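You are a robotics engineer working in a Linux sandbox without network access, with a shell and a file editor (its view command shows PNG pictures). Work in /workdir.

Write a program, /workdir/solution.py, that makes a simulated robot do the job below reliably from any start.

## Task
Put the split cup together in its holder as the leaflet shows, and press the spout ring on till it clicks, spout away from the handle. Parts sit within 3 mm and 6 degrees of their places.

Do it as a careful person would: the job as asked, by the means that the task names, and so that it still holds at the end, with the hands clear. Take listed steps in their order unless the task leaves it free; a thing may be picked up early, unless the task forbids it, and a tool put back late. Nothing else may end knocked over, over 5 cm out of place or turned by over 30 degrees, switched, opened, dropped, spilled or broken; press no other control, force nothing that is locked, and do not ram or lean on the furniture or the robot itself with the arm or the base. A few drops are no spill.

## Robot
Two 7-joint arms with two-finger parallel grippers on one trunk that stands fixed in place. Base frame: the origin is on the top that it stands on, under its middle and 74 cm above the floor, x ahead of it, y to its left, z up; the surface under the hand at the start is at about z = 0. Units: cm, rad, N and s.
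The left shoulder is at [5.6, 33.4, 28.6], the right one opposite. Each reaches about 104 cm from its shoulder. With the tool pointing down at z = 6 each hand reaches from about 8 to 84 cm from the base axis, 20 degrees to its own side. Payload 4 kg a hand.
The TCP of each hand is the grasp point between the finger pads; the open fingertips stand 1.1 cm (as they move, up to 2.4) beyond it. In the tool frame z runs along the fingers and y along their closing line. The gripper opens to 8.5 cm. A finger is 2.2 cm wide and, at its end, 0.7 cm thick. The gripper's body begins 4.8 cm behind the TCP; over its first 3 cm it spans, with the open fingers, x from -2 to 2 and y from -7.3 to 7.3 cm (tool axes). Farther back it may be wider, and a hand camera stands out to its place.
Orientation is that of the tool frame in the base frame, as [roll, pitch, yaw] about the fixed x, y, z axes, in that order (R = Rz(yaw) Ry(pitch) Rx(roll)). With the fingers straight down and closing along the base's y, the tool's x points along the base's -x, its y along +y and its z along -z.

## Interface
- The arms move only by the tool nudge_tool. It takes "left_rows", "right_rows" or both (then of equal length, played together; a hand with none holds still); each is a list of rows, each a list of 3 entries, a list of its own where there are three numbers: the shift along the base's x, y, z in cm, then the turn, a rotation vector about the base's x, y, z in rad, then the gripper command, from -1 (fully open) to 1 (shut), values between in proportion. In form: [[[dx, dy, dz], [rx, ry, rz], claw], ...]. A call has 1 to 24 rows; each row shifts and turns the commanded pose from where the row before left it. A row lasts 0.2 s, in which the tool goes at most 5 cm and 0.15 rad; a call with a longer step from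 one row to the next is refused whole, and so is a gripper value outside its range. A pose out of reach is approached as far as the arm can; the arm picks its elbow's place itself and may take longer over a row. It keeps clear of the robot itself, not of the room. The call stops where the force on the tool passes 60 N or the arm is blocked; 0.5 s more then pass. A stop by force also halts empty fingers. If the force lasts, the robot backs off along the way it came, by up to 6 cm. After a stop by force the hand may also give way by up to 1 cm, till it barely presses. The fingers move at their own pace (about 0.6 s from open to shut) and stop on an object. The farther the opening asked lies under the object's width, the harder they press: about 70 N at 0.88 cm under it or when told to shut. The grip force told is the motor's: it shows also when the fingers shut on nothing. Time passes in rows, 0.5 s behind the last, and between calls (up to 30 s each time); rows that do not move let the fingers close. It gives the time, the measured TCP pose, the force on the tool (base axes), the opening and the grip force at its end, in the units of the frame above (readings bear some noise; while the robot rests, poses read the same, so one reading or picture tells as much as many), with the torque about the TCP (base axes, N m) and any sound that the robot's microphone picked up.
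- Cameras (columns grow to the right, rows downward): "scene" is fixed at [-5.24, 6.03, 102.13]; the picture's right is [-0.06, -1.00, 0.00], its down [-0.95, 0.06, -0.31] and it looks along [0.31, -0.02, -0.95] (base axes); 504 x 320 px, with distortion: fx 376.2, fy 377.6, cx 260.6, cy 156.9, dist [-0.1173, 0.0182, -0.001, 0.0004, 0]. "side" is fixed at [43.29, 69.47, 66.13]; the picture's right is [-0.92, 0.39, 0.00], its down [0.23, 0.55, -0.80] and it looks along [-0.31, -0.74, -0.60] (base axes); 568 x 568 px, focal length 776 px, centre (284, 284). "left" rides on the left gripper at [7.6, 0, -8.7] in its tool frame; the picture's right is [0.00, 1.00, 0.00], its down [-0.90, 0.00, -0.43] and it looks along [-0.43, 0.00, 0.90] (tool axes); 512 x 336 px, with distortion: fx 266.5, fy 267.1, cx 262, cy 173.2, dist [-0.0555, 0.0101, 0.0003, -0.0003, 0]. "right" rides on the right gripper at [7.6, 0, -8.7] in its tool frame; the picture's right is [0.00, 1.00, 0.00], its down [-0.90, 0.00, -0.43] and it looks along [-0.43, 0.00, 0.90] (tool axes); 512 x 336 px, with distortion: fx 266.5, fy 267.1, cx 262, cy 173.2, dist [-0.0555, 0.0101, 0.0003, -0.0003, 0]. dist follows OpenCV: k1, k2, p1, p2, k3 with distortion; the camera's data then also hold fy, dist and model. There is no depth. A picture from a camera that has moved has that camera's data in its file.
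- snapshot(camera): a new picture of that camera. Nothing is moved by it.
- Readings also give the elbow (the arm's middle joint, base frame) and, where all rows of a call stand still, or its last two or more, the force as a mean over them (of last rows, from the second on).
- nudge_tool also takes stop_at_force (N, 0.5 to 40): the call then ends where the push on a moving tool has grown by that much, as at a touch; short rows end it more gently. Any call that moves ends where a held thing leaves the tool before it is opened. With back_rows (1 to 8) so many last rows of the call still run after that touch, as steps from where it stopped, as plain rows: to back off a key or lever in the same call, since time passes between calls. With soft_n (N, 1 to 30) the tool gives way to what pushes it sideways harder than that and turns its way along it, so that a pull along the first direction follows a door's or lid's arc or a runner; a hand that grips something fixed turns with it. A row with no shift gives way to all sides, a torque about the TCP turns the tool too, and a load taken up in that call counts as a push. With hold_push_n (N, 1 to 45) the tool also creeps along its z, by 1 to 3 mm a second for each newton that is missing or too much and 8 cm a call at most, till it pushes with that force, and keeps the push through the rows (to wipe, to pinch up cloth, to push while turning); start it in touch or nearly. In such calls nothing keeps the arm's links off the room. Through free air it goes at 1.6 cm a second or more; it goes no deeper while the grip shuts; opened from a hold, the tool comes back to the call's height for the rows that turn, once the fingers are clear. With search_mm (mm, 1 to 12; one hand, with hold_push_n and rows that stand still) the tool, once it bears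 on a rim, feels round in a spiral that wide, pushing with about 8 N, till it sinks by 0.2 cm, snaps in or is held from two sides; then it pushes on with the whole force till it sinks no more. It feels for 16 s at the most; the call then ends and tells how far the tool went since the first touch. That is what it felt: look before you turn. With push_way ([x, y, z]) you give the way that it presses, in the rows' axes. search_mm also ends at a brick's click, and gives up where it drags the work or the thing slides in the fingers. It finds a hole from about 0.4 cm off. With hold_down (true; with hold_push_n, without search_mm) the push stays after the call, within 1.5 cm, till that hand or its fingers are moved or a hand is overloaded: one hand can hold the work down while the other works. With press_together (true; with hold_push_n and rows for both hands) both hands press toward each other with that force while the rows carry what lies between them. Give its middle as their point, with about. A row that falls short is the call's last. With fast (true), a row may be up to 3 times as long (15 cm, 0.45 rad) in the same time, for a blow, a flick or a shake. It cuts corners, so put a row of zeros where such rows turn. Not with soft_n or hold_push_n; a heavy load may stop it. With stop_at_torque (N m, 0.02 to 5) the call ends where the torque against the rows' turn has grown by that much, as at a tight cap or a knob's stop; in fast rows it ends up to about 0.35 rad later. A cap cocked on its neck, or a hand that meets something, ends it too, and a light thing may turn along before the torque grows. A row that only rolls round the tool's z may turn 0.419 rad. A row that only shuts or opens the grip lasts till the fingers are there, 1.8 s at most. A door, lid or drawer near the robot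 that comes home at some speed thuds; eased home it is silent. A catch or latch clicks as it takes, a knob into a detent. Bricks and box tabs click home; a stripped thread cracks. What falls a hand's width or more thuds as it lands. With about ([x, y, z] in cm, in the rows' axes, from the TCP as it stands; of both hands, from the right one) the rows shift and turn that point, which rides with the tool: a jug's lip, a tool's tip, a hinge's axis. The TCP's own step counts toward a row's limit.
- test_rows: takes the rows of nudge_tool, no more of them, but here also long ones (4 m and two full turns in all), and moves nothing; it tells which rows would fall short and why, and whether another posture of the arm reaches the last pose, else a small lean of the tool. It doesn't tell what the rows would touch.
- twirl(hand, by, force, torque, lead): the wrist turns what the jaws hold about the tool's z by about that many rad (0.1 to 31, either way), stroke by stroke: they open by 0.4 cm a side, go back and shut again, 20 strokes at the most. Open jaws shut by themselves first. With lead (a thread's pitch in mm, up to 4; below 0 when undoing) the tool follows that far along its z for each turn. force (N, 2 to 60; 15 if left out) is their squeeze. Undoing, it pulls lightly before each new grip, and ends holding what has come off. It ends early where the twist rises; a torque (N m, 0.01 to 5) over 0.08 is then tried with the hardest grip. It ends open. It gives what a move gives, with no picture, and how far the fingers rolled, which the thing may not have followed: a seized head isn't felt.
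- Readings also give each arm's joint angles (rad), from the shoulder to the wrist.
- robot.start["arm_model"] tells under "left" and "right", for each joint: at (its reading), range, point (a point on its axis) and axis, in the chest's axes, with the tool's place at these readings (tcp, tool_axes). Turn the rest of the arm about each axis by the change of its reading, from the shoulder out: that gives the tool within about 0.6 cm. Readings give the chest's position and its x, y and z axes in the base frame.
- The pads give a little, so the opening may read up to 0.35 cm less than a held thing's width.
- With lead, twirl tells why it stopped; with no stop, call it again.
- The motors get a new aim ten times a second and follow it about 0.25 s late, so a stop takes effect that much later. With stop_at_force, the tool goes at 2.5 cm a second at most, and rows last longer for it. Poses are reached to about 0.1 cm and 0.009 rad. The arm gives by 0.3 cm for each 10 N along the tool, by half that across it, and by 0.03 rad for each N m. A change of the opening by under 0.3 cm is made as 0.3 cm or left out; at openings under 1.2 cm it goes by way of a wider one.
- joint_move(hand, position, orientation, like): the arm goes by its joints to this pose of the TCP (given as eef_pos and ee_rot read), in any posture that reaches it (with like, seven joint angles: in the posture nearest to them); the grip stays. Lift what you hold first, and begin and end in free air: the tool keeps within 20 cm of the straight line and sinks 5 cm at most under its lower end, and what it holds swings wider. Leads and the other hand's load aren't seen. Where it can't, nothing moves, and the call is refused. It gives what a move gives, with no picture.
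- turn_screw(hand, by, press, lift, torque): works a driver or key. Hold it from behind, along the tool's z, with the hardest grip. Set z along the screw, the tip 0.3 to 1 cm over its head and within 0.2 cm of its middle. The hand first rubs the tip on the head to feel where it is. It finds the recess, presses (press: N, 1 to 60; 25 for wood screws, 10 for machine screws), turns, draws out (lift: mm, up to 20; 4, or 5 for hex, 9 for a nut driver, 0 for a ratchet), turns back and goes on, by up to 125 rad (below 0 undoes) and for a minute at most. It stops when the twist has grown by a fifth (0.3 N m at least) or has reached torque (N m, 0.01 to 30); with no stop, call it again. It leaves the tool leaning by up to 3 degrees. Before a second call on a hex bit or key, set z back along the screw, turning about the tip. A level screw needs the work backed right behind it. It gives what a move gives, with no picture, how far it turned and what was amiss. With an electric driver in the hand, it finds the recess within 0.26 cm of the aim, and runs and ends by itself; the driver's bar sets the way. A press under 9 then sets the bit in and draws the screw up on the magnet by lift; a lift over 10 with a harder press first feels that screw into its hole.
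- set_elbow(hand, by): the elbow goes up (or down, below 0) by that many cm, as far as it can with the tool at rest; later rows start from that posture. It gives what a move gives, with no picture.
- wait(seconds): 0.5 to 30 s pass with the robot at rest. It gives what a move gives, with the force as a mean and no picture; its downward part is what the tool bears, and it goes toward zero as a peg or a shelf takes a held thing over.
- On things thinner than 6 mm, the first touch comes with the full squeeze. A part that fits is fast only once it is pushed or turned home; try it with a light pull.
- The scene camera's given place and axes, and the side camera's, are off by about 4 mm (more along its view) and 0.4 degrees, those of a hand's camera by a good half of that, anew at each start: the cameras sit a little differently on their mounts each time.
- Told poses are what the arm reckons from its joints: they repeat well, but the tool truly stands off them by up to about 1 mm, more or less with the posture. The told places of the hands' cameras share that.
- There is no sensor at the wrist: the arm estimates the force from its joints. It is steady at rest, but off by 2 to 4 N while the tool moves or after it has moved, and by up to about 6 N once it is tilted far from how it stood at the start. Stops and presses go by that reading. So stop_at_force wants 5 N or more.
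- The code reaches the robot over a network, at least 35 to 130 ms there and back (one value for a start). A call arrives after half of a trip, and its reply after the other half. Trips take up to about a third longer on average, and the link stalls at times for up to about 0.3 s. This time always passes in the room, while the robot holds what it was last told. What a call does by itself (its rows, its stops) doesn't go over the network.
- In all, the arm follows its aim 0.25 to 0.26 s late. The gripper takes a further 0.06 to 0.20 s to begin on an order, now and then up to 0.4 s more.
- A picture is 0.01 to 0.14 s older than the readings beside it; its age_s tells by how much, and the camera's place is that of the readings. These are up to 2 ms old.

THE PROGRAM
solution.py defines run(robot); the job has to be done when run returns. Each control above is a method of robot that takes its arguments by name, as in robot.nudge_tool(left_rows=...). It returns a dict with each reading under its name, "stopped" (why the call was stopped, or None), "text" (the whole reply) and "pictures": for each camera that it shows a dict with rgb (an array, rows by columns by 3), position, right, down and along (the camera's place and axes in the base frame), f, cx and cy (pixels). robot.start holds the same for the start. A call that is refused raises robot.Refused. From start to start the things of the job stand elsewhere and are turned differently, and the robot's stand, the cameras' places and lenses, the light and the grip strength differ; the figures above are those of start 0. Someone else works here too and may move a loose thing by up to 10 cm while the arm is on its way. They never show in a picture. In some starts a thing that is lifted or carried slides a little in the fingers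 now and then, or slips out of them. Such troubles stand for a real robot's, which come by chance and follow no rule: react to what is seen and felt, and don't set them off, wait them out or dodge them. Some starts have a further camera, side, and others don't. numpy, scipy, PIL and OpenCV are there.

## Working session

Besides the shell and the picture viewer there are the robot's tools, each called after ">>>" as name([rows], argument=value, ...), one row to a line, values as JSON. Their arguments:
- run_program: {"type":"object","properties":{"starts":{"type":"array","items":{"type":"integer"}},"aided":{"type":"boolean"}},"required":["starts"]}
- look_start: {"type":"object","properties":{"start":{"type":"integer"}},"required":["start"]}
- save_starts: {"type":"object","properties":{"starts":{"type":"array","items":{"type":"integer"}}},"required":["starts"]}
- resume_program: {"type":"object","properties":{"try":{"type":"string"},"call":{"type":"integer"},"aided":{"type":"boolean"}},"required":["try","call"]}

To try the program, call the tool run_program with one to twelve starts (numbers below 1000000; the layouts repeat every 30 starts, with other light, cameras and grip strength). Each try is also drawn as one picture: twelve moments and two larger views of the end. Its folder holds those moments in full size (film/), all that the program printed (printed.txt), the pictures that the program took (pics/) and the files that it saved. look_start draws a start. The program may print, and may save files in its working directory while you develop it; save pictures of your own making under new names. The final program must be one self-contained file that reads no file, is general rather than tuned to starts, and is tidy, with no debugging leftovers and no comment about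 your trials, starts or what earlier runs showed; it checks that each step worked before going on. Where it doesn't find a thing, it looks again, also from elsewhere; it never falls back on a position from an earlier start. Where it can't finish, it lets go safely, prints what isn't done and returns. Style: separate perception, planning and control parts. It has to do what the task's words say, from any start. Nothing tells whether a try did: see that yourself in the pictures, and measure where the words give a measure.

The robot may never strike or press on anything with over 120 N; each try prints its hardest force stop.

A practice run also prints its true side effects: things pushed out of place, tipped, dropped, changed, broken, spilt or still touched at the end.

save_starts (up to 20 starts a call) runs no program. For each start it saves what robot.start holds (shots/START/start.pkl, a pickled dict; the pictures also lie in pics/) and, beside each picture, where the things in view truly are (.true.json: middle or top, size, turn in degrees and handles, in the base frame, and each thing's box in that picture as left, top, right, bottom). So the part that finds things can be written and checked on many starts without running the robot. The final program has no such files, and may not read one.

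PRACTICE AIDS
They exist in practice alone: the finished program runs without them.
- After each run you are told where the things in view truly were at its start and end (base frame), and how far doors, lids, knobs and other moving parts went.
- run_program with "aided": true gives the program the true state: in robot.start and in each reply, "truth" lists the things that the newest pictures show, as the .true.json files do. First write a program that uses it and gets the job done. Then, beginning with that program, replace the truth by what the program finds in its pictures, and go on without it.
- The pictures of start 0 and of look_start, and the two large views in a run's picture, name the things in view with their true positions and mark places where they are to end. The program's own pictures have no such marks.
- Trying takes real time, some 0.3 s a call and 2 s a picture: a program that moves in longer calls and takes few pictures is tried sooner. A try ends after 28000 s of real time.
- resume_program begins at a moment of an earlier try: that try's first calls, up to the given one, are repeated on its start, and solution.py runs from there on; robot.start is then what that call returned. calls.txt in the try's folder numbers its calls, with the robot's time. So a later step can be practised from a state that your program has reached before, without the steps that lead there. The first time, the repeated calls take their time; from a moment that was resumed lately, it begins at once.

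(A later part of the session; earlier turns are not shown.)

```bash
cd /workdir && cat src/h_job.py; cat dev/hooks.py dev/lg.sh dev/pics.py dev/t7.py dev/t9.py dev/t10.py dev/p0.py
```

```text
# =====================================================================================
# The job
# =====================================================================================

# How far a held part may have moved in the fingers: shift and turn in the tool's axes.
PLAY = np.array([0.2, 0.08, 0.3, 0.02, 0.06, 0.05])
ENTRY_OFFSETS = [(0, 0), (0, 0), (0.07, 0), (-0.07, 0), (0, 0.07), (0, -0.07), (0.14, 0), (-0.14, 0)]
ATTEMPTS = 8


class Job:
    def __init__(self, robot):
        self.link = Link(robot)
        self.hands = {side: Hand(self.link, side) for side in SHOULDERS}
        self.scene = Scene()

    # --- Looking. ----------------------------------------------------------------------

    def park(self, hand):
        if gap_between(hand.aim, PARKED[hand.side])[0] > 1:
            hand.travel(PARKED[hand.side], self.scene.bodies())

    def take(self, side):
        """The hand of this side, with the other one out of its way."""
        for hand in self.hands.values():
            if hand.side != side:
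                self.park(hand)
        return self.hands[side]

    def look_from(self, stations):
        """(hand, view) pairs from those of the stations that can be reached."""
        looks = []
        for side, tool in stations:
            hand = self.take(side)
            try:
                hand.set_opening(FULL_OPENING)
                hand.travel(tool, self.scene.bodies())
            except Trouble as trouble:
                log("STATION", trouble)  # DEV
                continue
            looks.append((hand, hand.look()))
        return looks

    def get_bearings(self):
        """Find the leaflet and the cup, calibrate both hand cameras on the cup, then find the parts."""
        scene = self.scene
        for hand in self.hands.values():
            hand.move(at_height(hand.aim, max(hand.aim[2, 3], PARKED[hand.side][2, 3])))
        for hand in self.hands.values():
            self.park(hand)
        overview, looks = [View(self.link.picture("scene"))], []
        for stations in STATIONS:
            looks += self.look_from(stations)
            views = [view for _, view in looks]
            scene.leaflet = find_leaflet(overview + views)
            scene.cup = find_cup(views, scene.bodies(HOLDER, CUP))
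            if scene.leaflet is not None and scene.cup is not None:
                break
        if scene.cup is None:
            raise Trouble("the cup was not found")
        for side in SHOULDERS:
            looks += self.calibrate(side)
        scene.find_parts([view.correct(hand.mount) for hand, view in looks])
        log("SCENE", [(p.kind.name, None if p.where is None else vec(p.where)[[0, 1, 5]]) for p in scene.parts])  # DEV

    def calibrate(self, side):
        hand, looks = self.hands[side], []
        for twists in ((-1.5, 0, 1.5), (2.2, 0.7, -0.7, -2.2)):
            looks += self.look_from([(side, over_cup(side, self.scene.cup, twist)) for twist in twists])
            found = calibrate([view for _, view in looks], self.scene.cup, self.scene.bodies(HOLDER, CUP))
            if found:
                hand.cup, hand.mount = found
                self.scene.cup = hand.cup
                log("CAL", side, vec(hand.cup), vec(hand.mount))  # DEV
                return looks
        raise Trouble(f"the {side} camera could not be calibrated on the cup")

    def survey(self, kind):
        """Look over the table anew, and from elsewhere if no part of this kind is seen."""
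        looks = []
        for stations in STATIONS:
            looks += self.look_from(stations)
            self.scene.find_parts([view for _, view in looks])
            log("SCENE", [(p.kind.name, None if p.where is None else vec(p.where)[[0, 1, 5]]) for p in self.scene.parts])  # DEV
            if any(part.where is not None for part in self.scene.loose(kind)):
                return

    # --- Taking a part. ----------------------------------------------------------------

    def choose(self, parts, goals):
        """The best plan that an arm can follow from the part to the goal."""
        for plan in plans(self.scene, parts, goals)[:14]:
            hand = self.take(plan.side)
            if hand.can_follow(*plan_paths(plan, hand.aim, hand.twist)):
                log("PLAN", plan.side, round(plan.cost, 2), plan.part.kind.name, vec(plan.part.where), "grip", vec(plan.grip.tool), plan.grip.opening)  # DEV
                return plan
        return None

    def close_in(self, plan):
        """Bring the open hand to the part, looking twice; False if the plan no longer fits."""
        hand, part, grip = self.hands[plan.side], plan.part, plan.grip
        hand.set_opening(grip.opening)
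        hand.travel(backed(part.where @ grip.tool, FAR_LOOK), self.scene.bodies())
        for next_distance, search in ((NEAR_LOOK, True), (0.0, False)):
            expected = part.where
            if not self.scene.follow_part(part, hand.look(), search):
                raise Trouble(f"the {part.kind.name} is not where it was")
            distance, angle = gap_between(part.where, expected)
            if distance > 1.0 or angle > 0.15 or np.isinf(pick_cost(part, grip, self.scene.bodies(part))):
                hand.reach(backed(expected @ grip.tool, FAR_LOOK))
                return False
            hand.reach(backed(part.where @ grip.tool, next_distance), 1.0, stop_at_force=12)
        hand.settle(part.where @ grip.tool, within=0.08, tries=2)
        return True

    def pick(self, plan):
        hand, part = self.hands[plan.side], plan.part
        hand.set_opening(0)
        if abs(hand.opening - plan.grip.width) > 0.3:
            hand.set_opening(plan.grip.opening)
            raise Trouble(f"the fingers did not close on the {part.kind.name} as they should")
        hand.part, hand.held = part, centred(inverse(hand.tool) @ part.where, plan.grip)
        part.where, part.racked = None, False
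        hand.reach(shifted(hand.aim, 3 * UP), 0.75)

    def fetch(self, kind, goals):
        """Take a part of this kind in a grip that suits one of the goals; gives that plan."""
        for _ in range(ATTEMPTS):
            parts = [part for part in self.scene.loose(kind) if part.where is not None]
            if not parts:
                raise Trouble(f"no {kind.name} is in sight")
            direct = self.choose(parts, goals)
            plan = direct or self.choose(parts, resting_goals(self.scene, parts[0]))
            if plan is None:
                raise Trouble(f"no hand can take the {kind.name}")
            if self.close_in(plan):
                self.pick(plan)
                if direct:
                    return plan
                self.set_down(self.hands[plan.side], plan.goal)
        raise Trouble(f"the {kind.name} could not be taken")

    # --- Putting a part down or in. ----------------------------------------------------

    def let_go(self, hand):
        part, hand.part = hand.part, None
        part.where = hand.tool @ hand.held
        hand.set_opening(hand.opening + LET_GO)
        hand.reach(backed(hand.aim, 6), 1.5)

    def set_down(self, hand, goal):
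        tool = goal @ inverse(hand.held)
        hand.travel(shifted(tool, 4 * UP), self.scene.bodies())
        hand.move(shifted(tool, 0.6 * UP), 0.5, stop_at_force=8)
        hand.move(shifted(tool, -0.6 * UP), 0.1, stop_at_force=6)
        self.let_go(hand)

    def take_aim(self, hand):
        """Look at the held part over the cup; gives the cup's pose as seen from here."""
        kind = hand.part.kind
        cup, held, support = self.scene.sight_held(hand.look(), hand.cup, kind, hand.held, hand.opening, PLAY)
        if support < 0.4:
            raise Trouble(f"the {kind.name} is not seen in the fingers")
        hand.held = held
        return cup

    def insert(self, hand, goal):
        """Lower the held part into its guide, down to the goal, which is a pose in the cup."""
        kind = hand.part.kind

        def tool_at(z, offset=(0, 0)):
            return cup @ shifted(at_height(goal, z), (*offset, 0)) @ inverse(hand.held)

        cup = hand.cup
        hand.travel(tool_at(HOVER), self.scene.bodies())
        cup = self.take_aim(hand)
        hand.reach(tool_at(CUP_RIM + 1.0), 1.5)
        cup = self.take_aim(hand)
        for offset in ENTRY_OFFSETS:
            hand.move(tool_at(kind.entry + 0.3, offset), 0.5, stop_at_force=8)
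            cup = self.take_aim(hand)
            hand.settle(tool_at(kind.entry + 0.25, offset), hand.held[:3, 3])
            log("OFF", vec(inverse(cup) @ hand.tool @ hand.held))  # DEV
            depth = min(1.2, kind.entry + 0.25 - goal[2, 3] + 0.4)
            hand.move(shifted(hand.aim, -depth * UP), 0.15, stop_at_force=6)
            height = (inverse(cup) @ hand.tool @ hand.held)[2, 3]
            log("ENTRY", kind.name, offset, round(height - kind.entry, 2))  # DEV
            if height < kind.entry - 0.45:
                break
        else:
            raise Trouble(f"the {kind.name} does not enter")
        if height > goal[2, 3] + 1:
            hand.move(tool_at(goal[2, 3] + 0.5), 0.5, stop_at_force=12)
            hand.move(tool_at(goal[2, 3] - 0.5), 0.1, stop_at_force=6)
        log("DOWN", vec(inverse(cup) @ hand.tool @ hand.held))  # DEV

    def place(self, kind, goals):
        plan = self.fetch(kind, [self.scene.cup @ goal for goal in goals])
        hand, part = self.hands[plan.side], plan.part
        goal = min(goals, key=lambda goal: gap_between(self.scene.cup @ goal, plan.goal)[1])
        self.insert(hand, goal)
        self.let_go(hand)
        support, rise = self.scene.sight_placed(part, hand.look(), hand.cup @ goal)
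        if support < 0.4 or abs(rise) > 0.3:
            raise Trouble(f"the {kind.name} is not seen in its place")
        part.where, part.placed = self.scene.cup @ goal, True

    def press_ring(self):
        ring = self.scene.parts[-1]
        for side, tool in press_poses(self.scene, ring):
            hand = self.take(side)
            tool = hand.cup @ tool
            hand.set_opening(PRESS_OPENING)
            if hand.route_to(shifted(tool, 4 * UP), self.scene.bodies()):
                break
        else:
            raise Trouble("no hand can reach over the ring")
        hand.travel(shifted(tool, 4 * UP), self.scene.bodies())
        hand.reach(shifted(tool, 0.8 * UP), 1.0, stop_at_force=12)
        hand.settle(shifted(tool, 0.8 * UP), within=0.06, tries=2)
        hand.move(shifted(hand.aim, -1.6 * UP), 0.1, stop_at_force=6)
        self.link.snapped = False
        for _ in range(10):
            if hand.move(shifted(hand.aim, -0.35 * UP), 0.15) or self.link.snapped:
                break
        hand.reach(shifted(tool, 6 * UP), 1.0)
        support, rise = self.scene.sight_placed(ring, hand.look(), at_height(hand.cup @ STEPS[-1][1][0], RING_HOME))
        if not self.link.snapped:
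            raise Trouble("the ring did not click")

    # --- The whole. --------------------------------------------------------------------

    def recover(self):
        for hand in self.hands.values():
            if hand.aim[2, 3] < 30:
                hand.move(shifted(hand.aim, 10 * UP), 1.0)
            if hand.part is not None:
                self.set_down(hand, resting_goals(self.scene, hand.part)[0])

    def run(self):
        self.get_bearings()
        for kind, goals in STEPS:
            for attempt in range(4):
                try:
                    if attempt:
                        self.recover()
                        self.survey(kind)
                    self.place(kind, goals)
                    break
                except Trouble as trouble:
                    print(f"{kind.name}: {trouble}")
                    log("TROUBLE", trouble)  # DEV
            else:
                raise Trouble(f"the {kind.name} is not in")
        self.press_ring()
        for hand in self.hands.values():
            self.park(hand)


def run(robot):
    try:
        Job(robot).run()
    except Trouble as trouble:
        print(f"Not done: {trouble}")


# ---- development hooks ----
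import pickle as _pk, time as _tm
np.set_printoptions(precision=3, suppress=True, linewidth=200)
_F = []
def log(*a):
    if not _F: _F.append(open("log.txt", "w"))
    _F[0].write(" ".join(str(x) for x in a) + "\n"); _F[0].flush()
_call = Link.call
_N = [0]; _P = [0]
def _logged(self, name, **kw):
    r = _call(self, name, **kw)
    _N[0] += 1
    if name == "nudge_tool":
        side = "left" if "left_rows" in kw else "right"
        rows = kw[side + "_rows"]
        opts = {k: v for k, v in kw.items() if not k.endswith("_rows")}
        extra = [l for l in r["text"].splitlines() if not l.startswith(("left_", "right_", "chest", "time_s", "truth", "stops so far")) and "joints allow" not in l]
        log(f"   #{_N[0]} t{r['time_s']} {side} n{len(rows)} d{np.sum([x[0] for x in rows],0).round(2)} g{rows[-1][2]:.2f} {opts or ''} -> {r[side+'_eef_pos']} {r[side+'_ee_rot']} F{r[side+'_force']} T{r[side+'_torque']} w{r[side+'_width']} j7 {r[side+'_joint angles'][6]}", extra or "")
    elif name == "test_rows":
        if "fall short" in r["text"]: log(f"   #{_N[0]} test", r["text"][:200])
    else:
        _P[0] += name == "snapshot"
        log(f"   #{_N[0]} {name} {kw} pic {_P[0]}")
    return r
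Link.call = _logged
def vec(T): return np.concatenate([T[:3, 3], np.degrees(Rotation.from_matrix(T[:3, :3]).as_rotvec())]).round(2)
#!/bin/bash
grep -v '^   #' /workdir/runs/$1/log.txt | cut -c1-${2:-230}
"pics.py run cols scale k1 k2 ...   (k = ordinal of the snapshot, from 1; or a log pattern: picture before each matching line)"
import sys,glob,os,re
sys.path.insert(0,'/workdir/dev')
from mont import mont
def files(run): return [f for f in sorted(glob.glob(f'/workdir/runs/{run}/pics/*.png'),key=lambda f:int(os.path.basename(f).split('_')[0])) if not os.path.basename(f).startswith('000_')]
def before(run,pat):
    k=0; out=[]
    for l in open(f'/workdir/runs/{run}/log.txt'):
        if l.startswith('   #') and ' snapshot ' in l: k+=1
        elif re.search(pat,l): out.append(k)
    return out
if __name__=='__main__':
    if os.path.exists('/workdir/v/m.png'): os.remove('/workdir/v/m.png')
    cols,scale=sys.argv[1:3]; sel=[]
    for a in sys.argv[3:]:
        run,k=a.split(':',1); fs=files(run)
        ks=[int(x) for x in k.split(',')] if re.fullmatch(r'[-\d,]+',k) else before(run,k)
        sel+=[fs[k-1 if k>0 else k] for k in ks]
    mont(sel,'/workdir/v/m.png',int(cols),float(scale))
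from p0 import *
def vec(T): return np.concatenate([T[:3, 3], np.degrees(Rotation.from_matrix(T[:3, :3]).as_rotvec())]).round(2)
def tr(s):
    out={'div':[]}
    for t in TR.truth(s):
        c=t['centre']; a=np.radians(t['yaw']); n=t['name']
        if 'leaflet' in n: out['leaflet']=upright(c[0],c[1],a+np.pi/2)@pose((-9.65,0,0))
        elif 'split' in n: out['cup']=upright(c[0],c[1]+0.6,0)
        elif 'rack' in n: out['rack']=upright(c[0],c[1],a+np.pi/2)
        elif 'handle' in n: out['handle']=upright(c[0],c[1],a)
        elif 'ring' in n: out['ring']=upright(c[0],c[1],a)@pose((0,0.8,0))
        else: out['div'].append(({'wide':'yellow','medium':'pink','narrow':'blue'}[n.split()[0]],upright(c[0],c[1],a,0.6)))
    return out
def err(a,b,sym=1):
    if a is None or b is None: return '  NONE '
    d=inverse(b)@a; return '%.1f/%.0f'%(np.linalg.norm(d[:2,3]),np.degrees(wrap(sym*yaw_of(d))/sym))
def survey_views(s):
    d=[d for d in glob.glob(f'../runs/0*_start{s}') if d.split('/')[-1][:3] in ('008','009','010')][0]
    return [lv(f) for f in sorted(glob.glob(d+'/pics/*.png')) if '000_' not in f and 'scene' not in f]
if __name__=='__main__':
  for s in map(int,sys.argv[1:]):
    T=tr(s); views=survey_views(s); t=time.time(); ts=[]
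    leaf=find_leaflet(views); ts.append(time.time()-t)
    others=[(MAST,np.eye(4))]+([(LEAFLET,leaf)] if leaf is not None else [])
    cup=find_cup(views,others); ts.append(time.time()-t)
    others+=[(CUP,cup),(HOLDER,cup)]
    rack=find_rack(views,others); ts.append(time.time()-t)
    dv={c:find_racked(views,rack,c) for c in DIVIDERS}; ts.append(time.time()-t)
    ring=find_resting(views,RING,'teal',turned(np.eye(4)),8,others); ts.append(time.time()-t)
    handle=find_resting(views,HANDLE,'teal',turned(np.eye(4)),2,others); ts.append(time.time()-t)
    print(s,'leaf',err(leaf,T['leaflet']),'cup',err(cup,T['cup']),'rack',err(rack,T.get('rack'),2),'ring',err(ring[0][1],T['ring']),[round(float(m),2) for m,_ in ring],'handle',err(handle[0][1],T['handle']),[round(float(m),2) for m,_ in handle],
      ' '.join(c[0]+':'+','.join('%.2f'%m for m,_ in v[:3])+'(%.1f)'%max(min(np.linalg.norm(f[:2,3]-p[:2,3]) for cc,p in T['div'] if cc==c) for _,f in v[:1+(c!='yellow')]) for c,v in dv.items()),np.diff([0]+ts).round(1),flush=True)
from t7 import *
def scene_of(s):
    T=tr(s); sc=Scene(); sc.leaflet=T['leaflet']; sc.cup=T['cup']; sc.rack=T.get('rack')
    dv=list(T['div'])
    for p in sc.parts:
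        if p.kind is HANDLE: p.where=T['handle']
        elif p.kind is RING: p.where=T['ring']
        else:
            k=[i for i,(c,_) in enumerate(dv) if c==p.kind.colour]
            if k: p.where=dv.pop(k[0])[1]; p.racked=True
    return sc
if __name__=='__main__':
  for s in map(int,sys.argv[1:]):
    sc=scene_of(s); out=[]; t=time.time()
    for kind,goals in STEPS:
        ps=plans(sc,[p for p in sc.loose(kind) if p.where is not None],[sc.cup@g for g in goals])
        if not ps: out.append('NONE'); continue
        p=ps[0]; out.append('%s%.1f/l%.1f(%d)'%(p.side[0],p.cost,np.linalg.norm(heading_and_tilt(p.grip.tool)[1]),len(ps)))
        p.part.where=p.goal; p.part.placed=True
    print(s,' '.join(out),round(time.time()-t,1),flush=True)
from t9 import *
for s in map(int,sys.argv[1:]):
    sc=scene_of(s); t=time.time()
    for p,(kind,goals) in zip(sc.parts[:5],STEPS): p.where=sc.cup@goals[0]; p.placed=True
    p=sc.parts[5]
    def show(ps): return ' '.join('%s%.1f/l%.1f/w%.1f'%(p.side[0],p.cost,np.linalg.norm(heading_and_tilt(p.grip.tool)[1]),p.grip.opening) for p in ps[:4])+' (%d)'%len(ps)
    ps=plans(sc,[p],[sc.cup@STEPS[5][1][0]]); g=resting_goals(sc,p); p2=plans(sc,[p],g)
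    print(s,'direct',show(ps),'| staged',g[0][:2,3],show(p2),round(time.time()-t,1))
import sys, glob, time; sys.path.insert(0,'/workdir/dev')
for f in sorted(glob.glob('/workdir/src/[a-f]_*.py')): exec(compile(open(f).read(),f,'exec'))
import vis, truth_ as TR
def log(*a): print(*a)
def vec(T): return np.concatenate([T[:3, 3], np.degrees(Rotation.from_matrix(T[:3, :3]).as_rotvec())]).round(2)
np.set_printoptions(precision=3,suppress=True,linewidth=170)
CAM=pose(CAMERA_AT); CAM[:3,:3]=np.array([[0,1,0],[-np.cos(CAMERA_PITCH),0,-np.sin(CAMERA_PITCH)],[-np.sin(CAMERA_PITCH),0,np.cos(CAMERA_PITCH)]]).T
def lv(path,opening=8.5,mount=None):
    p=vis.load(path)
    if 'scene' in path or 'side' in path: return View(p)
    v=View(p,View(p).told@inverse(CAM),opening)
    return v if mount is None else v.correct(mount)
def draw(fit,k=3,views=None,crop=True,gain=1):
    out={}
    for m,pl in zip(fit.matches,fit.places):
        v=m.view
        if id(v) not in out: out[id(v)]=[cv2.resize(np.clip(v.image*gain,0,255).astype(np.uint8),None,fx=k,fy=k,interpolation=cv2.INTER_CUBIC),[]]
        im=out[id(v)][0]; e=m.errors(*pl)
        for t,n,ee in zip(m.targets,m.normals,e):
            a=(t+0.5)*k-0.5; b=(t+n*ee+0.5)*k-0.5
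            cv2.line(im,tuple(np.round(a).astype(int)),tuple(np.round(b).astype(int)),(0,255,0) if abs(ee)<0.5 else (255,255,0) if abs(ee)<1 else (255,0,0),1)
            out[id(v)][1].append(a)
    ims=[]
    for im,p in out.values():
        if crop and len(p):
            p=np.array(p); lo=np.maximum(p.min(0)-10*k,0).astype(int); hi=(p.max(0)+10*k).astype(int); im=im[lo[1]:hi[1],lo[0]:hi[0]]
        ims.append(im)
    return ims
```

View /workdir/start0/pics/000_side.png

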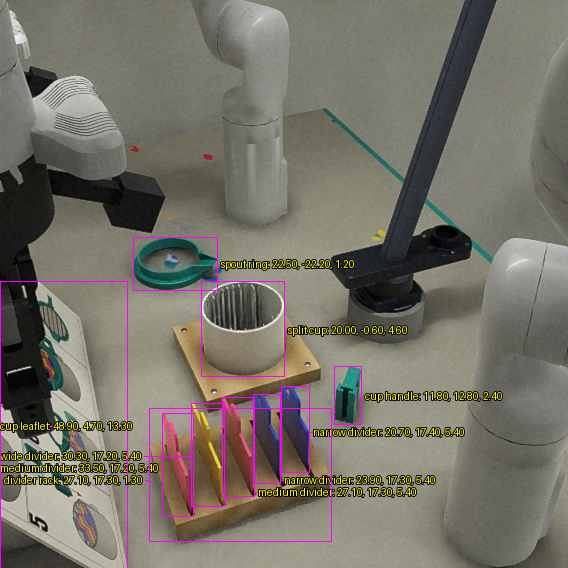

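View /workdir/start0/pics/000_scene.png

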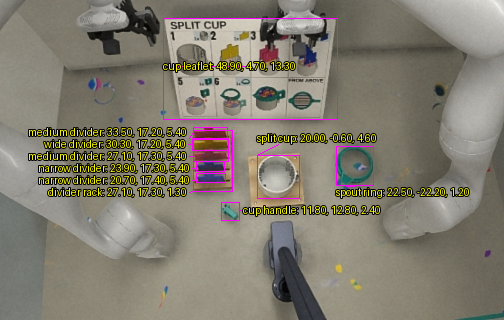

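```bash
cd /workdir && ls runs; cat dev/e6.py; dev/lg.sh 012_start7 200 | head -120
```

```text
003_start2
004_start0
005_start6
006_start6
007_start6
008_start0
008_start1
008_start10
008_start11
008_start2
008_start3
008_start4
008_start5
008_start6
008_start7
008_start8
008_start9
009_start12
009_start13
009_start14
009_start15
009_start16
009_start17
009_start18
009_start19
009_start20
010_start21
010_start22
010_start23
010_start24
010_start25
010_start26
010_start27
010_start28
010_start29
011_start0
011_start2
012_start0
012_start2
012_start3
012_start7

def _insert(self, hand, goal):
    kind = hand.part.kind
    def tool_at(z, offset=(0, 0)):
        return cup @ shifted(at_height(goal, z), (*offset, 0)) @ inverse(hand.held)
    cup = hand.cup
    hand.travel(tool_at(HOVER), self.scene.bodies())
    cup = self.take_aim(hand)
    hand.reach(tool_at(CUP_RIM + 1.0), 1.5)
    cup = self.take_aim(hand)
    hand.move(tool_at(kind.entry + 0.3), 0.5, stop_at_force=8)
    cup = self.take_aim(hand)
    low = 7.3 if kind is not HANDLE else 6.7
    side = np.sign((hand.tool[:3, :3] @ CAMERA_AT)[:2]).astype(int) * (np.abs((hand.tool[:3, :3] @ CAMERA_AT)[:2]) > 4)
    good = []
    offs = [(d, 0) for d in np.arange(-0.24, 0.25, 0.06)] + [(0, d) for d in (-0.24, -0.16, -0.08, 0.08, 0.16, 0.24)]
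    if kind is RING: offs = [(0, 0)] + [(a * d, (1 - a) * d) for a in (1, 0) for d in (-0.24, -0.12, 0.12, 0.24)]
    for offset in offs:
        hand.move(tool_at(kind.entry + 0.3, offset), 0.5)
        a = vec(inverse(cup) @ hand.tool @ hand.held)[:3] - goal[:3, 3] * (1, 1, 0)
        st = hand.move(tool_at(low, offset), 0.15, stop_at_force=6)
        b = vec(inverse(cup) @ hand.tool @ hand.held)[:3] - goal[:3, 3] * (1, 1, 0)
        log("SCAN", kind.colour if kind in DIVIDERS else kind.name, goal[0, 3], hand.side, side, np.round(offset, 2), a[:2], b, "BLOCK" if st else "in", hand.force)
        if not st or kind is RING and b[2] < 8.2: good.append(offset)
        hand.move(shifted(hand.aim, UP * (kind.entry + 0.3 - b[2])), 0.5)
    cup = self.take_aim(hand)
    best = np.mean(good, 0) if good else (0, 0)
    for k in range(6):
        hand.move(tool_at(kind.entry + 0.3, best), 0.5)
        if not hand.move(tool_at(low, best), 0.15, stop_at_force=6) or kind is RING: break
    if kind is not RING:
        hand.move(tool_at(goal[2, 3] + 0.5, best), 0.5, stop_at_force=12)
        hand.move(tool_at(goal[2, 3] - 0.5, best), 0.1, stop_at_force=6)
    log("DOWN", vec(inverse(cup) @ hand.tool @ hand.held))
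Job.insert = _insert
_sp = Scene.sight_placed
def _sight(self, *a):
    _sp(self, *a); return 1, 0
Scene.sight_placed = _sight
CAL left [34.9   4.92  0.01 -0.01  0.   -0.18] [ 0.1   0.09 -0.12 -0.12  0.03 -0.  ]
CAL right [34.97  4.97  0.01 -0.01  0.    0.09] [-0.07  0.06  0.09  0.27  0.06  0.04]
SCENE [('yellow divider', array([ 36.64,  22.45, 146.69])), ('pink divider', array([ 39.31,  20.57, 146.35])), ('pink divider', array([ 34.02,  24.14, 146.6 ])), ('blue divider', array([ 28.61,  27.64
PLAN left 0.0 yellow divider [ 36.64  22.45   0.55  -0.05  -0.55 146.69] grip [  0.     0.    10.41   0.   180.     0.  ] 4.2
FOLLOW yellow divider [0.82] [ 36.62  22.36   0.53  -0.32  -0.38 145.5 ] was [ 36.64  22.45   0.55  -0.05  -0.55 146.69]
FOLLOW yellow divider [0.72] [ 36.51  22.3    0.52   0.15   0.1  144.44] was [ 36.62  22.36   0.53  -0.32  -0.38 145.5 ]
AIM [  -0.05   -0.02   12.53    0.33    0.8  -178.48] x [-0.012 -0.025 -0.006 -0.    -0.    -0.    -0.06   0.016 -0.014  0.01   0.003 -0.025] [0.98 0.81 0.88] [117  83 128] doubt [0.021 0.028 0.033 0.
AIM [  -0.04   -0.01    9.42   -0.98    0.32 -179.39] x [-0.001 -0.009  0.021 -0.001  0.     0.001  0.03   0.01   0.1    0.001 -0.011 -0.004] [1.   0.7  0.92] [120  62 132] doubt [0.024 0.032 0.039 0.
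AIM [   0.07    0.01    9.03    0.88    0.24 -179.73] x [ 0.009 -0.012  0.039 -0.     0.    -0.     0.046 -0.002 -0.149  0.     0.01  -0.004] [0.98 0.57 0.86] [120  50 124] doubt [0.021 0.03  0.033 0.
SCAN yellow 0.0 left [1 0] [-0.24  0.  ] [-0.18  0.01] [-0.19 -0.    7.27] in [ 2.2  0.9 -0.9]
SCAN yellow 0.0 left [1 0] [-0.18  0.  ] [-0.23  0.02] [-0.19 -0.06  7.21] in [-0.4  1.4  2. ]
SCAN yellow 0.0 left [1 0] [-0.12  0.  ] [-0.07 -0.01] [-0.12 -0.02  7.12] in [-0.6  1.2 -0.8]
SCAN yellow 0.0 left [1 0] [-0.06  0.  ] [-0.08  0.02] [-0.03 -0.04  7.11] in [-1.3 -0.6 -0.5]
SCAN yellow 0.0 left [1 0] [0. 0.] [0.01 0.03] [0.   0.02 7.07] in [ 0.5 -0.6 -0.4]
SCAN yellow 0.0 left [1 0] [0.06 0.  ] [0.01 0.04] [0.03 0.01 6.99] in [-1.9  0.5  0. ]
SCAN yellow 0.0 left [1 0] [0.12 0.  ] [0.12 0.01] [0.07 0.   6.98] in [-0.2  1.7 -2.1]
SCAN yellow 0.0 left [1 0] [0.18 0.  ] [0.22 0.02] [0.15 0.   6.9 ] in [-0.7 -1.4 -1.7]
SCAN yellow 0.0 left [1 0] [0.24 0.  ] [0.28 0.01] [ 0.19 -0.02  6.93] in [-0.9  0.6  1.4]
SCAN yellow 0.0 left [1 0] [ 0.   -0.24] [-0.01 -0.25] [ 0.05 -0.15  6.86] in [-0.8  0.5 -0.8]
SCAN yellow 0.0 left [1 0] [ 0.   -0.16] [ 0.01 -0.15] [-0.01 -0.11  6.84] in [-0.3  2.9  0.4]
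SCAN yellow 0.0 left [1 0] [ 0.   -0.08] [ 0.01 -0.07] [ 0.01 -0.09  6.71] in [0.4 1.1 0.5]
SCAN yellow 0.0 left [1 0] [0.   0.08] [0.01 0.11] [-0.02  0.05  6.73] in [-1.   0.1  1.9]
SCAN yellow 0.0 left [1 0] [0.   0.16] [0.03 0.13] [0.01 0.14 6.64] in [-0.6  0.1 -1.3]
SCAN yellow 0.0 left [1 0] [0.   0.24] [0.   0.25] [-0.02  0.14  6.55] in [-1.  -1.4 -0.6]
AIM [  -0.16    0.22    8.95   -1.45   -0.1  -179.9 ] x [-0.001 -0.009  0.015 -0.002 -0.    -0.    -0.015  0.017 -0.004 -0.004 -0.016  0.005] [1.   0.51 0.88] [122  45 126] doubt [0.021 0.03  0.034 0.
DOWN [  -0.04   -0.02    0.91   -0.19    0.05 -179.9 ]
PLACED yellow divider [0.833] [20] [ 0.002  0.    -0.08  -0.     0.     0.001]
PLAN left 0.0 pink divider [ 39.31  20.57   0.52  -0.04  -0.35 146.35] grip [  0.     0.    10.41   0.   180.     0.  ] 4.2
FOLLOW pink divider [0.86] [ 39.24  20.63   0.5    0.78  -0.42 146.22] was [ 39.31  20.57   0.52  -0.04  -0.35 146.35]
FOLLOW pink divider [0.87] [ 39.2   20.59   0.49   0.37   0.07 146.1 ] was [ 39.24  20.63   0.5    0.78  -0.42 146.22]
AIM [  1.53  -0.08  12.44  -1.62  -0.62 179.3 ] x [-0.    -0.009  0.032 -0.     0.001  0.    -0.042  0.019 -0.005  0.008  0.012  0.013] [0.96 0.65 0.9 ] [110  55 125] doubt [0.024 0.03  0.039 0.004 0.
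AIM [   1.54    0.01    9.62   -0.1     0.13 -178.89] x [-0.008 -0.021  0.015 -0.     0.     0.002  0.026 -0.013 -0.029  0.004 -0.007 -0.015] [1.   0.34 0.89] [120  24 124] doubt [0.022 0.026 0.034 0.
AIM [   1.45   -0.      8.9    -0.18    0.2  -179.83] x [-0.034 -0.003  0.01  -0.     0.     0.    -0.016 -0.002 -0.033  0.001  0.    -0.002] [1.  0.2 0.9] [120  14 125] doubt [0.021 0.025 0.033 0.004
SCAN pink 1.5 left [1 0] [-0.24  0.  ] [-0.28  0.01] [-0.22 -0.01  8.18] BLOCK [-0.2  0.9 -0.2]
SCAN pink 1.5 left [1 0] [-0.18  0.  ] [-0.16 -0.02] [-0.1  -0.04  7.29] in [0.3 1.2 1.9]
SCAN pink 1.5 left [1 0] [-0.12  0.  ] [-0.15 -0.07] [-0.08 -0.04  7.17] in [-0.4 -0.5 -1. ]
SCAN pink 1.5 left [1 0] [-0.06  0.  ] [-0.08 -0.07] [-0.01 -0.01  7.12] in [-1.8 -0.3 -0.8]
SCAN pink 1.5 left [1 0] [0. 0.] [ 0.08 -0.07] [ 0.02 -0.06  7.12] in [ 0.8  0.3 -0.1]
SCAN pink 1.5 left [1 0] [0.06 0.  ] [ 0.05 -0.06] [ 0.07 -0.05  7.06] in [-1.1  1.5  0.2]
SCAN pink 1.5 left [1 0] [0.12 0.  ] [ 0.13 -0.05] [ 0.12 -0.04  7.05] in [-0.9  0.1  0. ]
SCAN pink 1.5 left [1 0] [0.18 0.  ] [ 0.24 -0.09] [ 0.17 -0.03  6.94] in [-0.8 -0.7 -0.6]
SCAN pink 1.5 left [1 0] [0.24 0.  ] [ 0.32 -0.06] [ 0.22 -0.1   6.94] in [1.1 0.7 0.3]
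SCAN pink 1.5 left [1 0] [ 0.   -0.24] [ 0.06 -0.31] [ 0.08 -0.21  6.93] in [-0.3  2.1  0.4]
SCAN pink 1.5 left [1 0] [ 0.   -0.16] [ 0.06 -0.21] [ 0.09 -0.14  6.81] in [ 0.1 -0.9  0.7]
SCAN pink 1.5 left [1 0] [ 0.   -0.08] [ 0.1  -0.04] [ 0.07 -0.09  6.78] in [-1.4  0.3 -1.7]
SCAN pink 1.5 left [1 0] [0.   0.08] [0.12 0.09] [0.06 0.02 6.7 ] in [1.  1.1 0. ]
SCAN pink 1.5 left [1 0] [0.   0.16] [0.05 0.16] [0.11 0.11 6.68] in [-0.8 -1.4  0.5]
SCAN pink 1.5 left [1 0] [0.   0.24] [0.05 0.17] [0.06 0.14 6.57] in [-1.6 -0.1 -0.1]
AIM [  1.38   0.14   8.93   0.76   1.11 179.54] x [-0.014 -0.001  0.009 -0.    -0.     0.     0.036  0.018 -0.011 -0.007 -0.017  0.003] [0.99 0.21 0.91] [117  15 126] doubt [0.022 0.026 0.034 0.004 0.
DOWN [  1.49  -0.02   0.94  -0.23   0.4  179.72]
PLACED pink divider [0.625] [15] [ 0.001  0.001 -0.016 -0.     0.    -0.002]
PLAN left 0.0 pink divider [ 34.02  24.14   0.54  -0.23  -0.78 146.6 ] grip [  0.     0.    10.41   0.   180.     0.  ] 4.2
FOLLOW pink divider [0.83] [ 33.99  24.21   0.54  -0.55  -0.65 147.28] was [ 34.02  24.14   0.54  -0.23  -0.78 146.6 ]
FOLLOW pink divider [0.82] [ 33.98  24.23   0.53  -0.3   -0.45 147.56] was [ 33.99  24.21   0.54  -0.55  -0.65 147.28]
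AIM [ -1.54  -0.14  12.4   -0.55   0.91 178.56] x [ 0.027 -0.003  0.012 -0.001  0.001  0.    -0.017  0.004 -0.001 -0.008  0.001  0.025] [0.96 0.79 0.9 ] [128  92 125] doubt [0.021 0.026 0.033 0.004 0.
AIM [  -1.45    0.02    9.57    0.41   -0.02 -180.  ] x [-0.008 -0.005  0.007 -0.001  0.001 -0.    -0.059  0.004  0.005  0.003 -0.002 -0.001] [1.   0.71 0.9 ] [123  72 125] doubt [0.022 0.027 0.034 0.
AIM [  -1.47   -0.01    8.8     0.34    0.01 -179.96] x [ 0.02   0.002  0.021 -0.001  0.001 -0.     0.038 -0.007  0.002  0.001 -0.001 -0.001] [0.99 0.72 0.92] [124  73 128] doubt [0.022 0.027 0.035 0.
SCAN pink -1.5 left [1 0] [-0.24  0.  ] [-0.17  0.  ] [-0.22 -0.01  7.22] in [0.7 0.9 1.2]
SCAN pink -1.5 left [1 0] [-0.18  0.  ] [-0.13  0.  ] [-0.15 -0.08  7.14] in [ 1.  -0.9  1. ]
SCAN pink -1.5 left [1 0] [-0.12  0.  ] [-0.04 -0.02] [-0.04 -0.05  7.12] in [-0.1 -0.7 -1.5]
SCAN pink -1.5 left [1 0] [-0.06  0.  ] [ 0.03 -0.02] [ 0.   -0.02  7.03] in [-1.3  0.1  0.2]
SCAN pink -1.5 left [1 0] [0. 0.] [ 0.06 -0.03] [ 0.01 -0.05  7.07] in [-0.1 -0.6 -0.7]
SCAN pink -1.5 left [1 0] [0.06 0.  ] [ 0.04 -0.01] [ 0.06 -0.07  7.  ] in [-1.2  0.9 -1.3]
SCAN pink -1.5 left [1 0] [0.12 0.  ] [0.13 0.02] [ 0.11 -0.03  6.95] in [0.1 0.  3. ]
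SCAN pink -1.5 left [1 0] [0.18 0.  ] [ 0.18 -0.04] [ 0.2  -0.09  6.92] in [-2.2  1.6 -0.1]
SCAN pink -1.5 left [1 0] [0.24 0.  ] [0.26 0.  ] [ 0.24 -0.03  6.87] in [-0.8  0.1 -0.4]
SCAN pink -1.5 left [1 0] [ 0.   -0.24] [ 0.02 -0.24] [ 0.08 -0.2   6.88] in [-0.2  2.1  0.5]
SCAN pink -1.5 left [1 0] [ 0.   -0.16] [ 0.03 -0.15] [ 0.07 -0.15  6.79] in [ 0.2  0.7 -0.1]
SCAN pink -1.5 left [1 0] [ 0.   -0.08] [ 0.06 -0.12] [ 0.05 -0.13  6.67] in [-0.2  0.2  0.8]
SCAN pink -1.5 left [1 0] [0.   0.08] [0.03 0.02] [0.08 0.07 6.68] in [ 0.3  0.  -2.5]
SCAN pink -1.5 left [1 0] [0.   0.16] [0.06 0.09] [0.04 0.09 6.56] in [-2.2 -1.9 -0.6]
SCAN pink -1.5 left [1 0] [0.   0.24] [0.06 0.23] [0.08 0.14 6.58] in [-0.5 -1.2  1. ]
AIM [  -1.59    0.24    8.89   -2.07    0.3  -179.77] x [-0.014  0.01  -0.012 -0.002 -0.    -0.     0.015 -0.008  0.009  0.003 -0.025 -0.003] [1.   0.69 0.89] [124  68 124] doubt [0.022 0.027 0.035 0.
DOWN [  -1.46    0.07    0.88   -0.01    0.35 -179.78]
PLACED pink divider [1.] [24] [ 0.004  0.015 -0.096 -0.002  0.001  0.001]
PLAN left 0.16 blue divider [ 28.61  27.64   0.55   0.49   0.38 146.5 ] grip [ -0.38   0.    10.41   0.   168.54   0.  ] 4.2
FOLLOW blue divider [0.75] [ 28.69  27.68   0.55   0.2    0.01 146.21] was [ 28.61  27.64   0.55   0.49   0.38 146.5 ]
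FOLLOW blue divider [0.72] [ 28.72  27.62   0.55  -0.16  -0.12 145.92] was [ 28.69  27.68   0.55   0.2    0.01 146.21]
AIM [  2.82  -0.27  12.44  -0.42   0.4  179.91] x [-0.006 -0.001 -0.01  -0.001  0.001 -0.    -0.228  0.031  0.078 -0.003  0.004 -0.004] [0.99 0.72 0.91] [138  58 110] doubt [0.031 0.024 0.04  0.005 0.
AIM [  3.03  -0.12   9.59  -0.43   0.45 179.75] x [-0.013 -0.026  0.024  0.     0.    -0.001 -0.025  0.014  0.018  0.003  0.001  0.003] [1.   0.34 0.92] [139  28 111] doubt [0.03  0.023 0.038 0.004 0.
AIM [  3.01  -0.2    8.9   -0.35   0.34 179.66] x [ 0.012  0.009  0.012 -0.     0.    -0.     0.054 -0.025 -0.013  0.001 -0.001  0.001] [0.99 0.35 0.93] [137  27 112] doubt [0.031 0.024 0.039 0.005 0.
SCAN blue 3.0 left [1 0] [-0.24  0.  ] [-0.19 -0.17] [-0.16 -0.17  7.27] in [-0.7 -0.4  0.4]
SCAN blue 3.0 left [1 0] [-0.18  0.  ] [-0.17 -0.12] [-0.16 -0.14  7.23] in [ 0.9  0.8 -1. ]
SCAN blue 3.0 left [1 0] [-0.12  0.  ] [-0.14 -0.12] [-0.07 -0.15  7.15] in [0.2 2.4 1.3]
SCAN blue 3.0 left [1 0] [-0.06  0.  ] [-0.04 -0.13] [-0.07 -0.13  7.12] in [-0.3 -0.2  0.8]
SCAN blue 3.0 left [1 0] [0. 0.] [-0.03 -0.14] [ 0.   -0.12  7.15] in [-1.9  0.3  0.9]
SCAN blue 3.0 left [1 0] [0.06 0.  ] [ 0.06 -0.16] [ 0.04 -0.12  7.04] in [-1.1  1.2 -0.4]
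SCAN blue 3.0 left [1 0] [0.12 0.  ] [ 0.1  -0.18] [ 0.13 -0.09  7.  ] in [-0.6  1.1 -0.2]
SCAN blue 3.0 left [1 0] [0.18 0.  ] [ 0.2  -0.19] [ 0.19 -0.12  6.96] in [-2.2  1.9  1.3]
SCAN blue 3.0 left [1 0] [0.24 0.  ] [ 0.33 -0.17] [ 0.23 -0.11  6.91] in [ 0.4 -0.1  1.8]
SCAN blue 3.0 left [1 0] [ 0.   -0.24] [ 0.03 -0.42] [ 0.05 -0.3   8.08] BLOCK [-0.8 -0.9  0.9]
SCAN blue 3.0 left [1 0] [ 0.   -0.16] [ 0.05 -0.3 ] [ 0.07 -0.28  8.04] BLOCK [-1.4  2.5  0.7]
SCAN blue 3.0 left [1 0] [ 0.   -0.08] [-0.02 -0.07] [-0.02 -0.11  8.17] BLOCK [0.2 0.8 0.9]
SCAN blue 3.0 left [1 0] [0.   0.08] [-0.11  0.12] [-0.03  0.11  8.16] BLOCK [-0.7  0.   0.3]
SCAN blue 3.0 left [1 0] [0.   0.16] [-0.11  0.12] [-0.06  0.21  8.16] BLOCK [ 0.   0.  -0.5]
SCAN blue 3.0 left [1 0] [0.   0.24] [-0.01  0.2 ] [-0.06  0.19  8.16] BLOCK [-1.4  0.4  0.4]
AIM [  2.79   0.21   8.85   2.42   0.03 179.72] x [ 0.006  0.019  0.016  0.001  0.001  0.    -0.02  -0.042  0.036 -0.    -0.035 -0.002] [0.99 0.43 0.91] [137  33 109] doubt [0.031 0.025 0.041 0.005 0.
DOWN [   2.93   -0.01    0.85   -0.44   -0.21 -179.84]
PLACED blue divider [0.893] [25] [ 0.003 -0.01   0.014  0.001  0.    -0.   ]
PLAN left 0.07 blue divider [ 31.28  25.84   0.56   0.02   0.08 146.26] grip [  0.     0.    10.41   0.   180.     0.  ] 4.2
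FOLLOW blue divider [0.83] [ 31.34  25.89   0.56  -0.38   0.07 146.24] was [ 31.28  25.84   0.56   0.02   0.08 146.26]
FOLLOW blue divider [0.89] [ 31.3   25.86   0.56  -0.61   0.39 146.01] was [ 31.34  25.89   0.56  -0.38   0.07 146.24]
AIM [ -3.06   0.03  12.36   0.67  -0.7  179.57] x [ 0.057 -0.013  0.012  0.002  0.002  0.    -0.086 -0.009  0.082  0.006 -0.008  0.002] [0.96 1.   0.98] [146 136 118] doubt [0.027 0.023 0.04  0.004 0.
AIM [  -2.8     0.04    9.57    0.07    0.48 -179.63] x [ 0.041 -0.016  0.017  0.002  0.001 -0.     0.039  0.028 -0.018 -0.    -0.    -0.005] [0.97 0.95 0.97] [141 113 117] doubt [0.028 0.026 0.042 0.
AIM [ -2.88  -0.02   8.88  -0.01  -0.12 179.56] x [ 0.018 -0.023 -0.001  0.001  0.002  0.    -0.058 -0.002  0.028  0.003 -0.001  0.005] [1.   0.84 0.97] [144  99 116] doubt [0.028 0.025 0.042 0.005 0.
SCAN blue -3.0 left [1 0] [-0.24  0.  ] [-0.1  0. ] [-0.12 -0.01  7.19] in [-0.6 -0.9 -0.9]
SCAN blue -3.0 left [1 0] [-0.18  0.  ] [-0.09  0.  ] [-0.05  0.02  7.22] in [-0.3  0.9 -0.6]
SCAN blue -3.0 left [1 0] [-0.12  0.  ] [ 0.05 -0.01] [ 0.02 -0.04  7.1 ] in [-1.7  0.3  0.4]
SCAN blue -3.0 left [1 0] [-0.06  0.  ] [ 0.12 -0.04] [0.1  0.01 7.12] in [-2.7 -0.9  1.9]
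SCAN blue -3.0 left [1 0] [0. 0.] [ 0.22 -0.02] [0.18 0.01 7.05] in [-1.3  1.3 -0.2]
SCAN blue -3.0 left [1 0] [0.06 0.  ] [ 0.28 -0.05] [ 0.24 -0.02  6.98] in [-2.2  0.8  0.4]
SCAN blue -3.0 left [1 0] [0.12 0.  ] [ 0.32 -0.04] [ 0.28 -0.01  7.01] in [-0.7 -0.8  0.3]
SCAN blue -3.0 left [1 0] [0.18 0.  ] [ 0.4  -0.01] [ 0.34 -0.02  6.88] in [-2.2  0.1 -0.6]
SCAN blue -3.0 left [1 0] [0.24 0.  ] [0.41 0.01] [0.41 0.03 6.81] in [-1.2  1.4 -0.8]
SCAN blue -3.0 left [1 0] [ 0.   -0.24] [ 0.23 -0.2 ] [ 0.2  -0.26  8.36] BLOCK [-1.2  0.1 -0.1]
SCAN blue -3.0 left [1 0] [ 0.   -0.16] [-0.09 -0.13] [ 0.03 -0.19  8.39] BLOCK [-0.5  0.3  1.3]
SCAN blue -3.0 left [1 0] [ 0.   -0.08] [-0.09 -0.07] [-0.05 -0.06  8.4 ] BLOCK [ 0.3 -0.4  0.2]
SCAN blue -3.0 left [1 0] [0.   0.08] [0.01 0.14] [-0.01  0.08  8.39] BLOCK [-0.3  0.8  2.5]
SCAN blue -3.0 left [1 0] [0.   0.16] [0.02 0.15] [0.02 0.21 8.38] BLOCK [-1.5 -0.3  1.4]
SCAN blue -3.0 left [1 0] [0.   0.24] [-0.06  0.2 ] [0.   0.27 8.37] BLOCK [-0.8  2.1 -1.3]
```

```bash
cd /workdir && ls runs/012_start7; cat runs/012_start7/printed.txt | head; grep -n "left the tool" -B12 -A3 runs/012_start*/log.txt | cut -c1-260 | head -90
```

```text
calls.txt
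film
film.png
log.txt
pics
printed.txt
solution.py
runs/012_start0/log.txt-336-AIM [  2.89  -0.07   8.88   0.3   -0.4  179.68] x [-0.052  0.051  0.057 -0.001  0.     0.001  0.023 -0.014 -0.027  0.002 -0.001  0.006] [1.   0.55 0.92] [127  43 109] doubt [0.03  0.025 0.047 0.005 0.003 0.008]
runs/012_start0/log.txt-337-   #284 t453.9 right n1 d[-0.26  0.01 -0.01] g1.00  -> [22.66, 0.15, 19.32] [3.126, -0.003, 0.016] F[1.2, -0.8, -1.0] T[-0.03, 0.49, 0.1] w2.4 j7 -0.494 
runs/012_start0/log.txt-338-   #285 t455.7 right n11 d[-0.  -0.  -1.6] g1.00 {'stop_at_force': 6} -> [22.61, 0.13, 18.68] [3.126, -0.003, 0.016] F[1.4, -0.9, 0.7] T[0.16, 0.43, 0.17] w2.4 j7 -0.482 ["stopped in row 6 (right hand): the force on the tool changed
runs/012_start0/log.txt-339-SCAN blue 3.0 right [1 0] [-0.24  0.  ] [-0.35 -0.11] [-0.4  -0.13  8.23] BLOCK [ 1.4 -0.9  0.7]
runs/012_start0/log.txt-340-   #286 t456.7 right n2 d[0.   0.   0.67] g1.00  -> [22.69, 0.14, 19.32] [3.126, -0.003, 0.016] F[0.7, 0.1, -0.8] T[-0.09, 0.39, -0.13] w2.4 j7 -0.49 
runs/012_start0/log.txt-341-   #287 t457.5 right n1 d[ 0.18  0.08 -0.  ] g1.00  -> [22.85, 0.23, 19.39] [3.133, -0.014, 0.016] F[-0.3, 0.6, -0.9] T[-0.22, 0.16, -0.07] w2.4 j7 -0.49 
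runs/012_start0/log.txt-342-   #288 t460.3 right n11 d[-0.  -0.  -1.6] g1.00 {'stop_at_force': 6} -> [22.84, 0.18, 17.68] [3.133, -0.013, 0.016] F[1.0, 0.6, 0.1] T[-0.31, 0.33, 0.23] w2.4 j7 -0.459 
runs/012_start0/log.txt-343-SCAN blue 3.0 right [1 0] [-0.18  0.  ] [-0.04  0.05] [-0.06 -0.    7.23] in [1.  0.6 0.1]
runs/012_start0/log.txt-344-   #289 t461.7 right n4 d[0.   0.   1.67] g1.00  -> [22.83, 0.24, 19.37] [3.135, -0.014, 0.016] F[2.3, 0.3, -1.0] T[-0.18, 0.49, -0.13] w2.4 j7 -0.483 
runs/012_start0/log.txt-345-   #290 t462.5 right n1 d[ 0.06  0.   -0.07] g1.00  -> [22.82, 0.22, 19.33] [3.133, -0.014, 0.016] F[2.3, 0.3, -0.9] T[-0.18, 0.49, -0.12] w2.4 j7 -0.483 
runs/012_start0/log.txt-346-   #291 t465.3 right n11 d[-0.  -0.  -1.6] g1.00 {'stop_at_force': 6} -> [22.91, 0.14, 17.65] [3.133, -0.012, 0.014] F[1.1, 0.6, -0.9] T[-0.25, 0.38, 0.06] w2.4 j7 -0.452 
runs/012_start0/log.txt-347-SCAN blue 3.0 right [1 0] [-0.12  0.  ] [-0.07  0.04] [ 0.   -0.04  7.2 ] in [ 1.1  0.6 -0.9]
runs/012_start0/log.txt:348:   #292 t466.6 right n4 d[0.  0.  1.7] g1.00  -> [22.88, 0.25, 19.4] [3.135, -0.014, 0.016] F[1.2, -1.7, -0.8] T[0.06, 0.38, -0.06] w0.0 j7 -0.48 ['stopped in row 4 (right hand): the held thing left the tool; the commanded pose is n
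runs/012_start0/log.txt-349-TROUBLE the blue divider slipped out of the fingers
runs/012_start0/log.txt-350-   #293 t469.2 right n10 d[ 0.  0. 10.] g1.00  -> [22.89, 0.26, 29.44] [3.135, -0.014, 0.016] F[1.9, -1.1, 0.1] T[-0.03, 0.52, 0.03] w0.0 j7 -0.613 
runs/012_start0/log.txt-351-   #294 t470.6 right n1 d[0. 0. 0.] g-1.00  -> [22.88, 0.27, 29.41] [3.135, -0.012, 0.016] F[1.8, -1.1, 0.2] T[-0.03, 0.51, 0.04] w8.53 j7 -0.613 
--
runs/012_start3/log.txt-429-   #352 t539.2 left n4 d[0.   0.   1.78] g1.00  -> [32.0, -4.94, 20.2] [3.138, -0.002, -0.005] F[-0.3, -1.8, -3.1] T[0.44, -0.02, -0.21] w2.39 j7 -1.19 
runs/012_start3/log.txt-430-   #353 t540.0 left n1 d[ 0.06  0.   -0.18] g1.00  -> [32.11, -4.9, 19.92] [3.14, -0.002, -0.005] F[-0.7, -0.7, -2.5] T[0.21, 0.03, 0.0] w2.39 j7 -1.189 
runs/012_start3/log.txt-431-   #354 t542.7 left n11 d[-0.  -0.  -1.6] g1.00 {'stop_at_force': 6} -> [32.11, -4.94, 18.3] [3.138, -0.002, -0.005] F[-0.6, -0.2, -1.1] T[0.12, -0.01, 0.16] w2.39 j7 -1.199 
runs/012_start3/log.txt-432-SCAN blue -3.0 left [1 0] [-0.12  0.  ] [-0.06  0.08] [-0.06  0.02  7.14] in [-0.6 -0.2 -1.1]
runs/012_start3/log.txt-433-   #355 t544.1 left n4 d[0.   0.   1.76] g1.00  -> [32.06, -4.89, 20.07] [3.138, -0.002, -0.005] F[0.4, -1.8, -2.7] T[0.29, 0.08, -0.11] w2.39 j7 -1.187 
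runs/012_start3/log.txt-434-   #356 t544.8 left n1 d[ 0.06  0.   -0.16] g1.00  -> [32.08, -4.89, 19.95] [3.138, -0.002, -0.005] F[0.8, -1.9, -3.2] T[0.34, 0.11, 0.04] w2.39 j7 -1.189 
runs/012_start3/log.txt-435-   #357 t547.6 left n11 d[-0.  -0.  -1.6] g1.00 {'stop_at_force': 6} -> [32.16, -4.96, 18.31] [3.138, -0.002, -0.005] F[0.6, -2.4, -2.6] T[0.42, 0.05, 0.15] w2.39 j7 -1.211 
runs/012_start3/log.txt-436-SCAN blue -3.0 left [1 0] [-0.06  0.  ] [-0.09  0.07] [-0.01 -0.    7.15] in [ 0.6 -2.4 -2.6]
runs/012_start3/log.txt-437-   #358 t548.9 left n4 d[0.   0.   1.75] g1.00  -> [32.12, -4.88, 20.02] [3.138, -0.002, -0.005] F[0.3, -0.2, -0.4] T[0.08, 0.04, 0.08] w2.39 j7 -1.199 
runs/012_start3/log.txt-438-   #359 t549.6 left n1 d[ 0.06  0.   -0.15] g1.00  -> [32.21, -4.87, 19.89] [3.138, -0.002, -0.005] F[1.0, -0.6, -0.6] T[0.12, 0.06, 0.22] w2.39 j7 -1.197 
runs/012_start3/log.txt-439-   #360 t552.4 left n11 d[-0.  -0.  -1.6] g1.00 {'stop_at_force': 6} -> [32.16, -4.95, 18.21] [3.138, 0.0, -0.005] F[-1.2, -1.3, -1.2] T[0.27, 0.02, 0.12] w2.39 j7 -1.21 
runs/012_start3/log.txt-440-SCAN blue -3.0 left [1 0] [0. 0.] [0.04 0.08] [-0.03  0.01  7.05] in [-1.2 -1.3 -1.2]
runs/012_start3/log.txt:441:   #361 t553.8 left n4 d[0.   0.   1.85] g1.00  -> [32.2, -4.91, 20.08] [3.138, -0.002, -0.005] F[1.5, 0.5, -2.4] T[0.03, 0.24, -0.12] w0.0 j7 -1.196 ['stopped in row 4 (left hand): the held thing left the tool; the commanded pose i
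runs/012_start3/log.txt-442-TROUBLE the blue divider slipped out of the fingers
runs/012_start3/log.txt-443-   #362 t556.3 left n10 d[ 0.  0. 10.] g1.00  -> [32.2, -4.87, 30.1] [3.138, -0.002, -0.005] F[0.0, -0.4, -2.5] T[0.17, -0.01, -0.15] w0.0 j7 -1.136 
runs/012_start3/log.txt-444-   #364 t560.5 left n14 d[-0.2  46.91  7.92] g1.00  -> [31.92, 41.93, 37.98] [-3.14, -0.003, 0.002] F[1.2, -0.3, -1.3] T[0.08, 0.23, 0.13] w0.0 j7 0.309 
```

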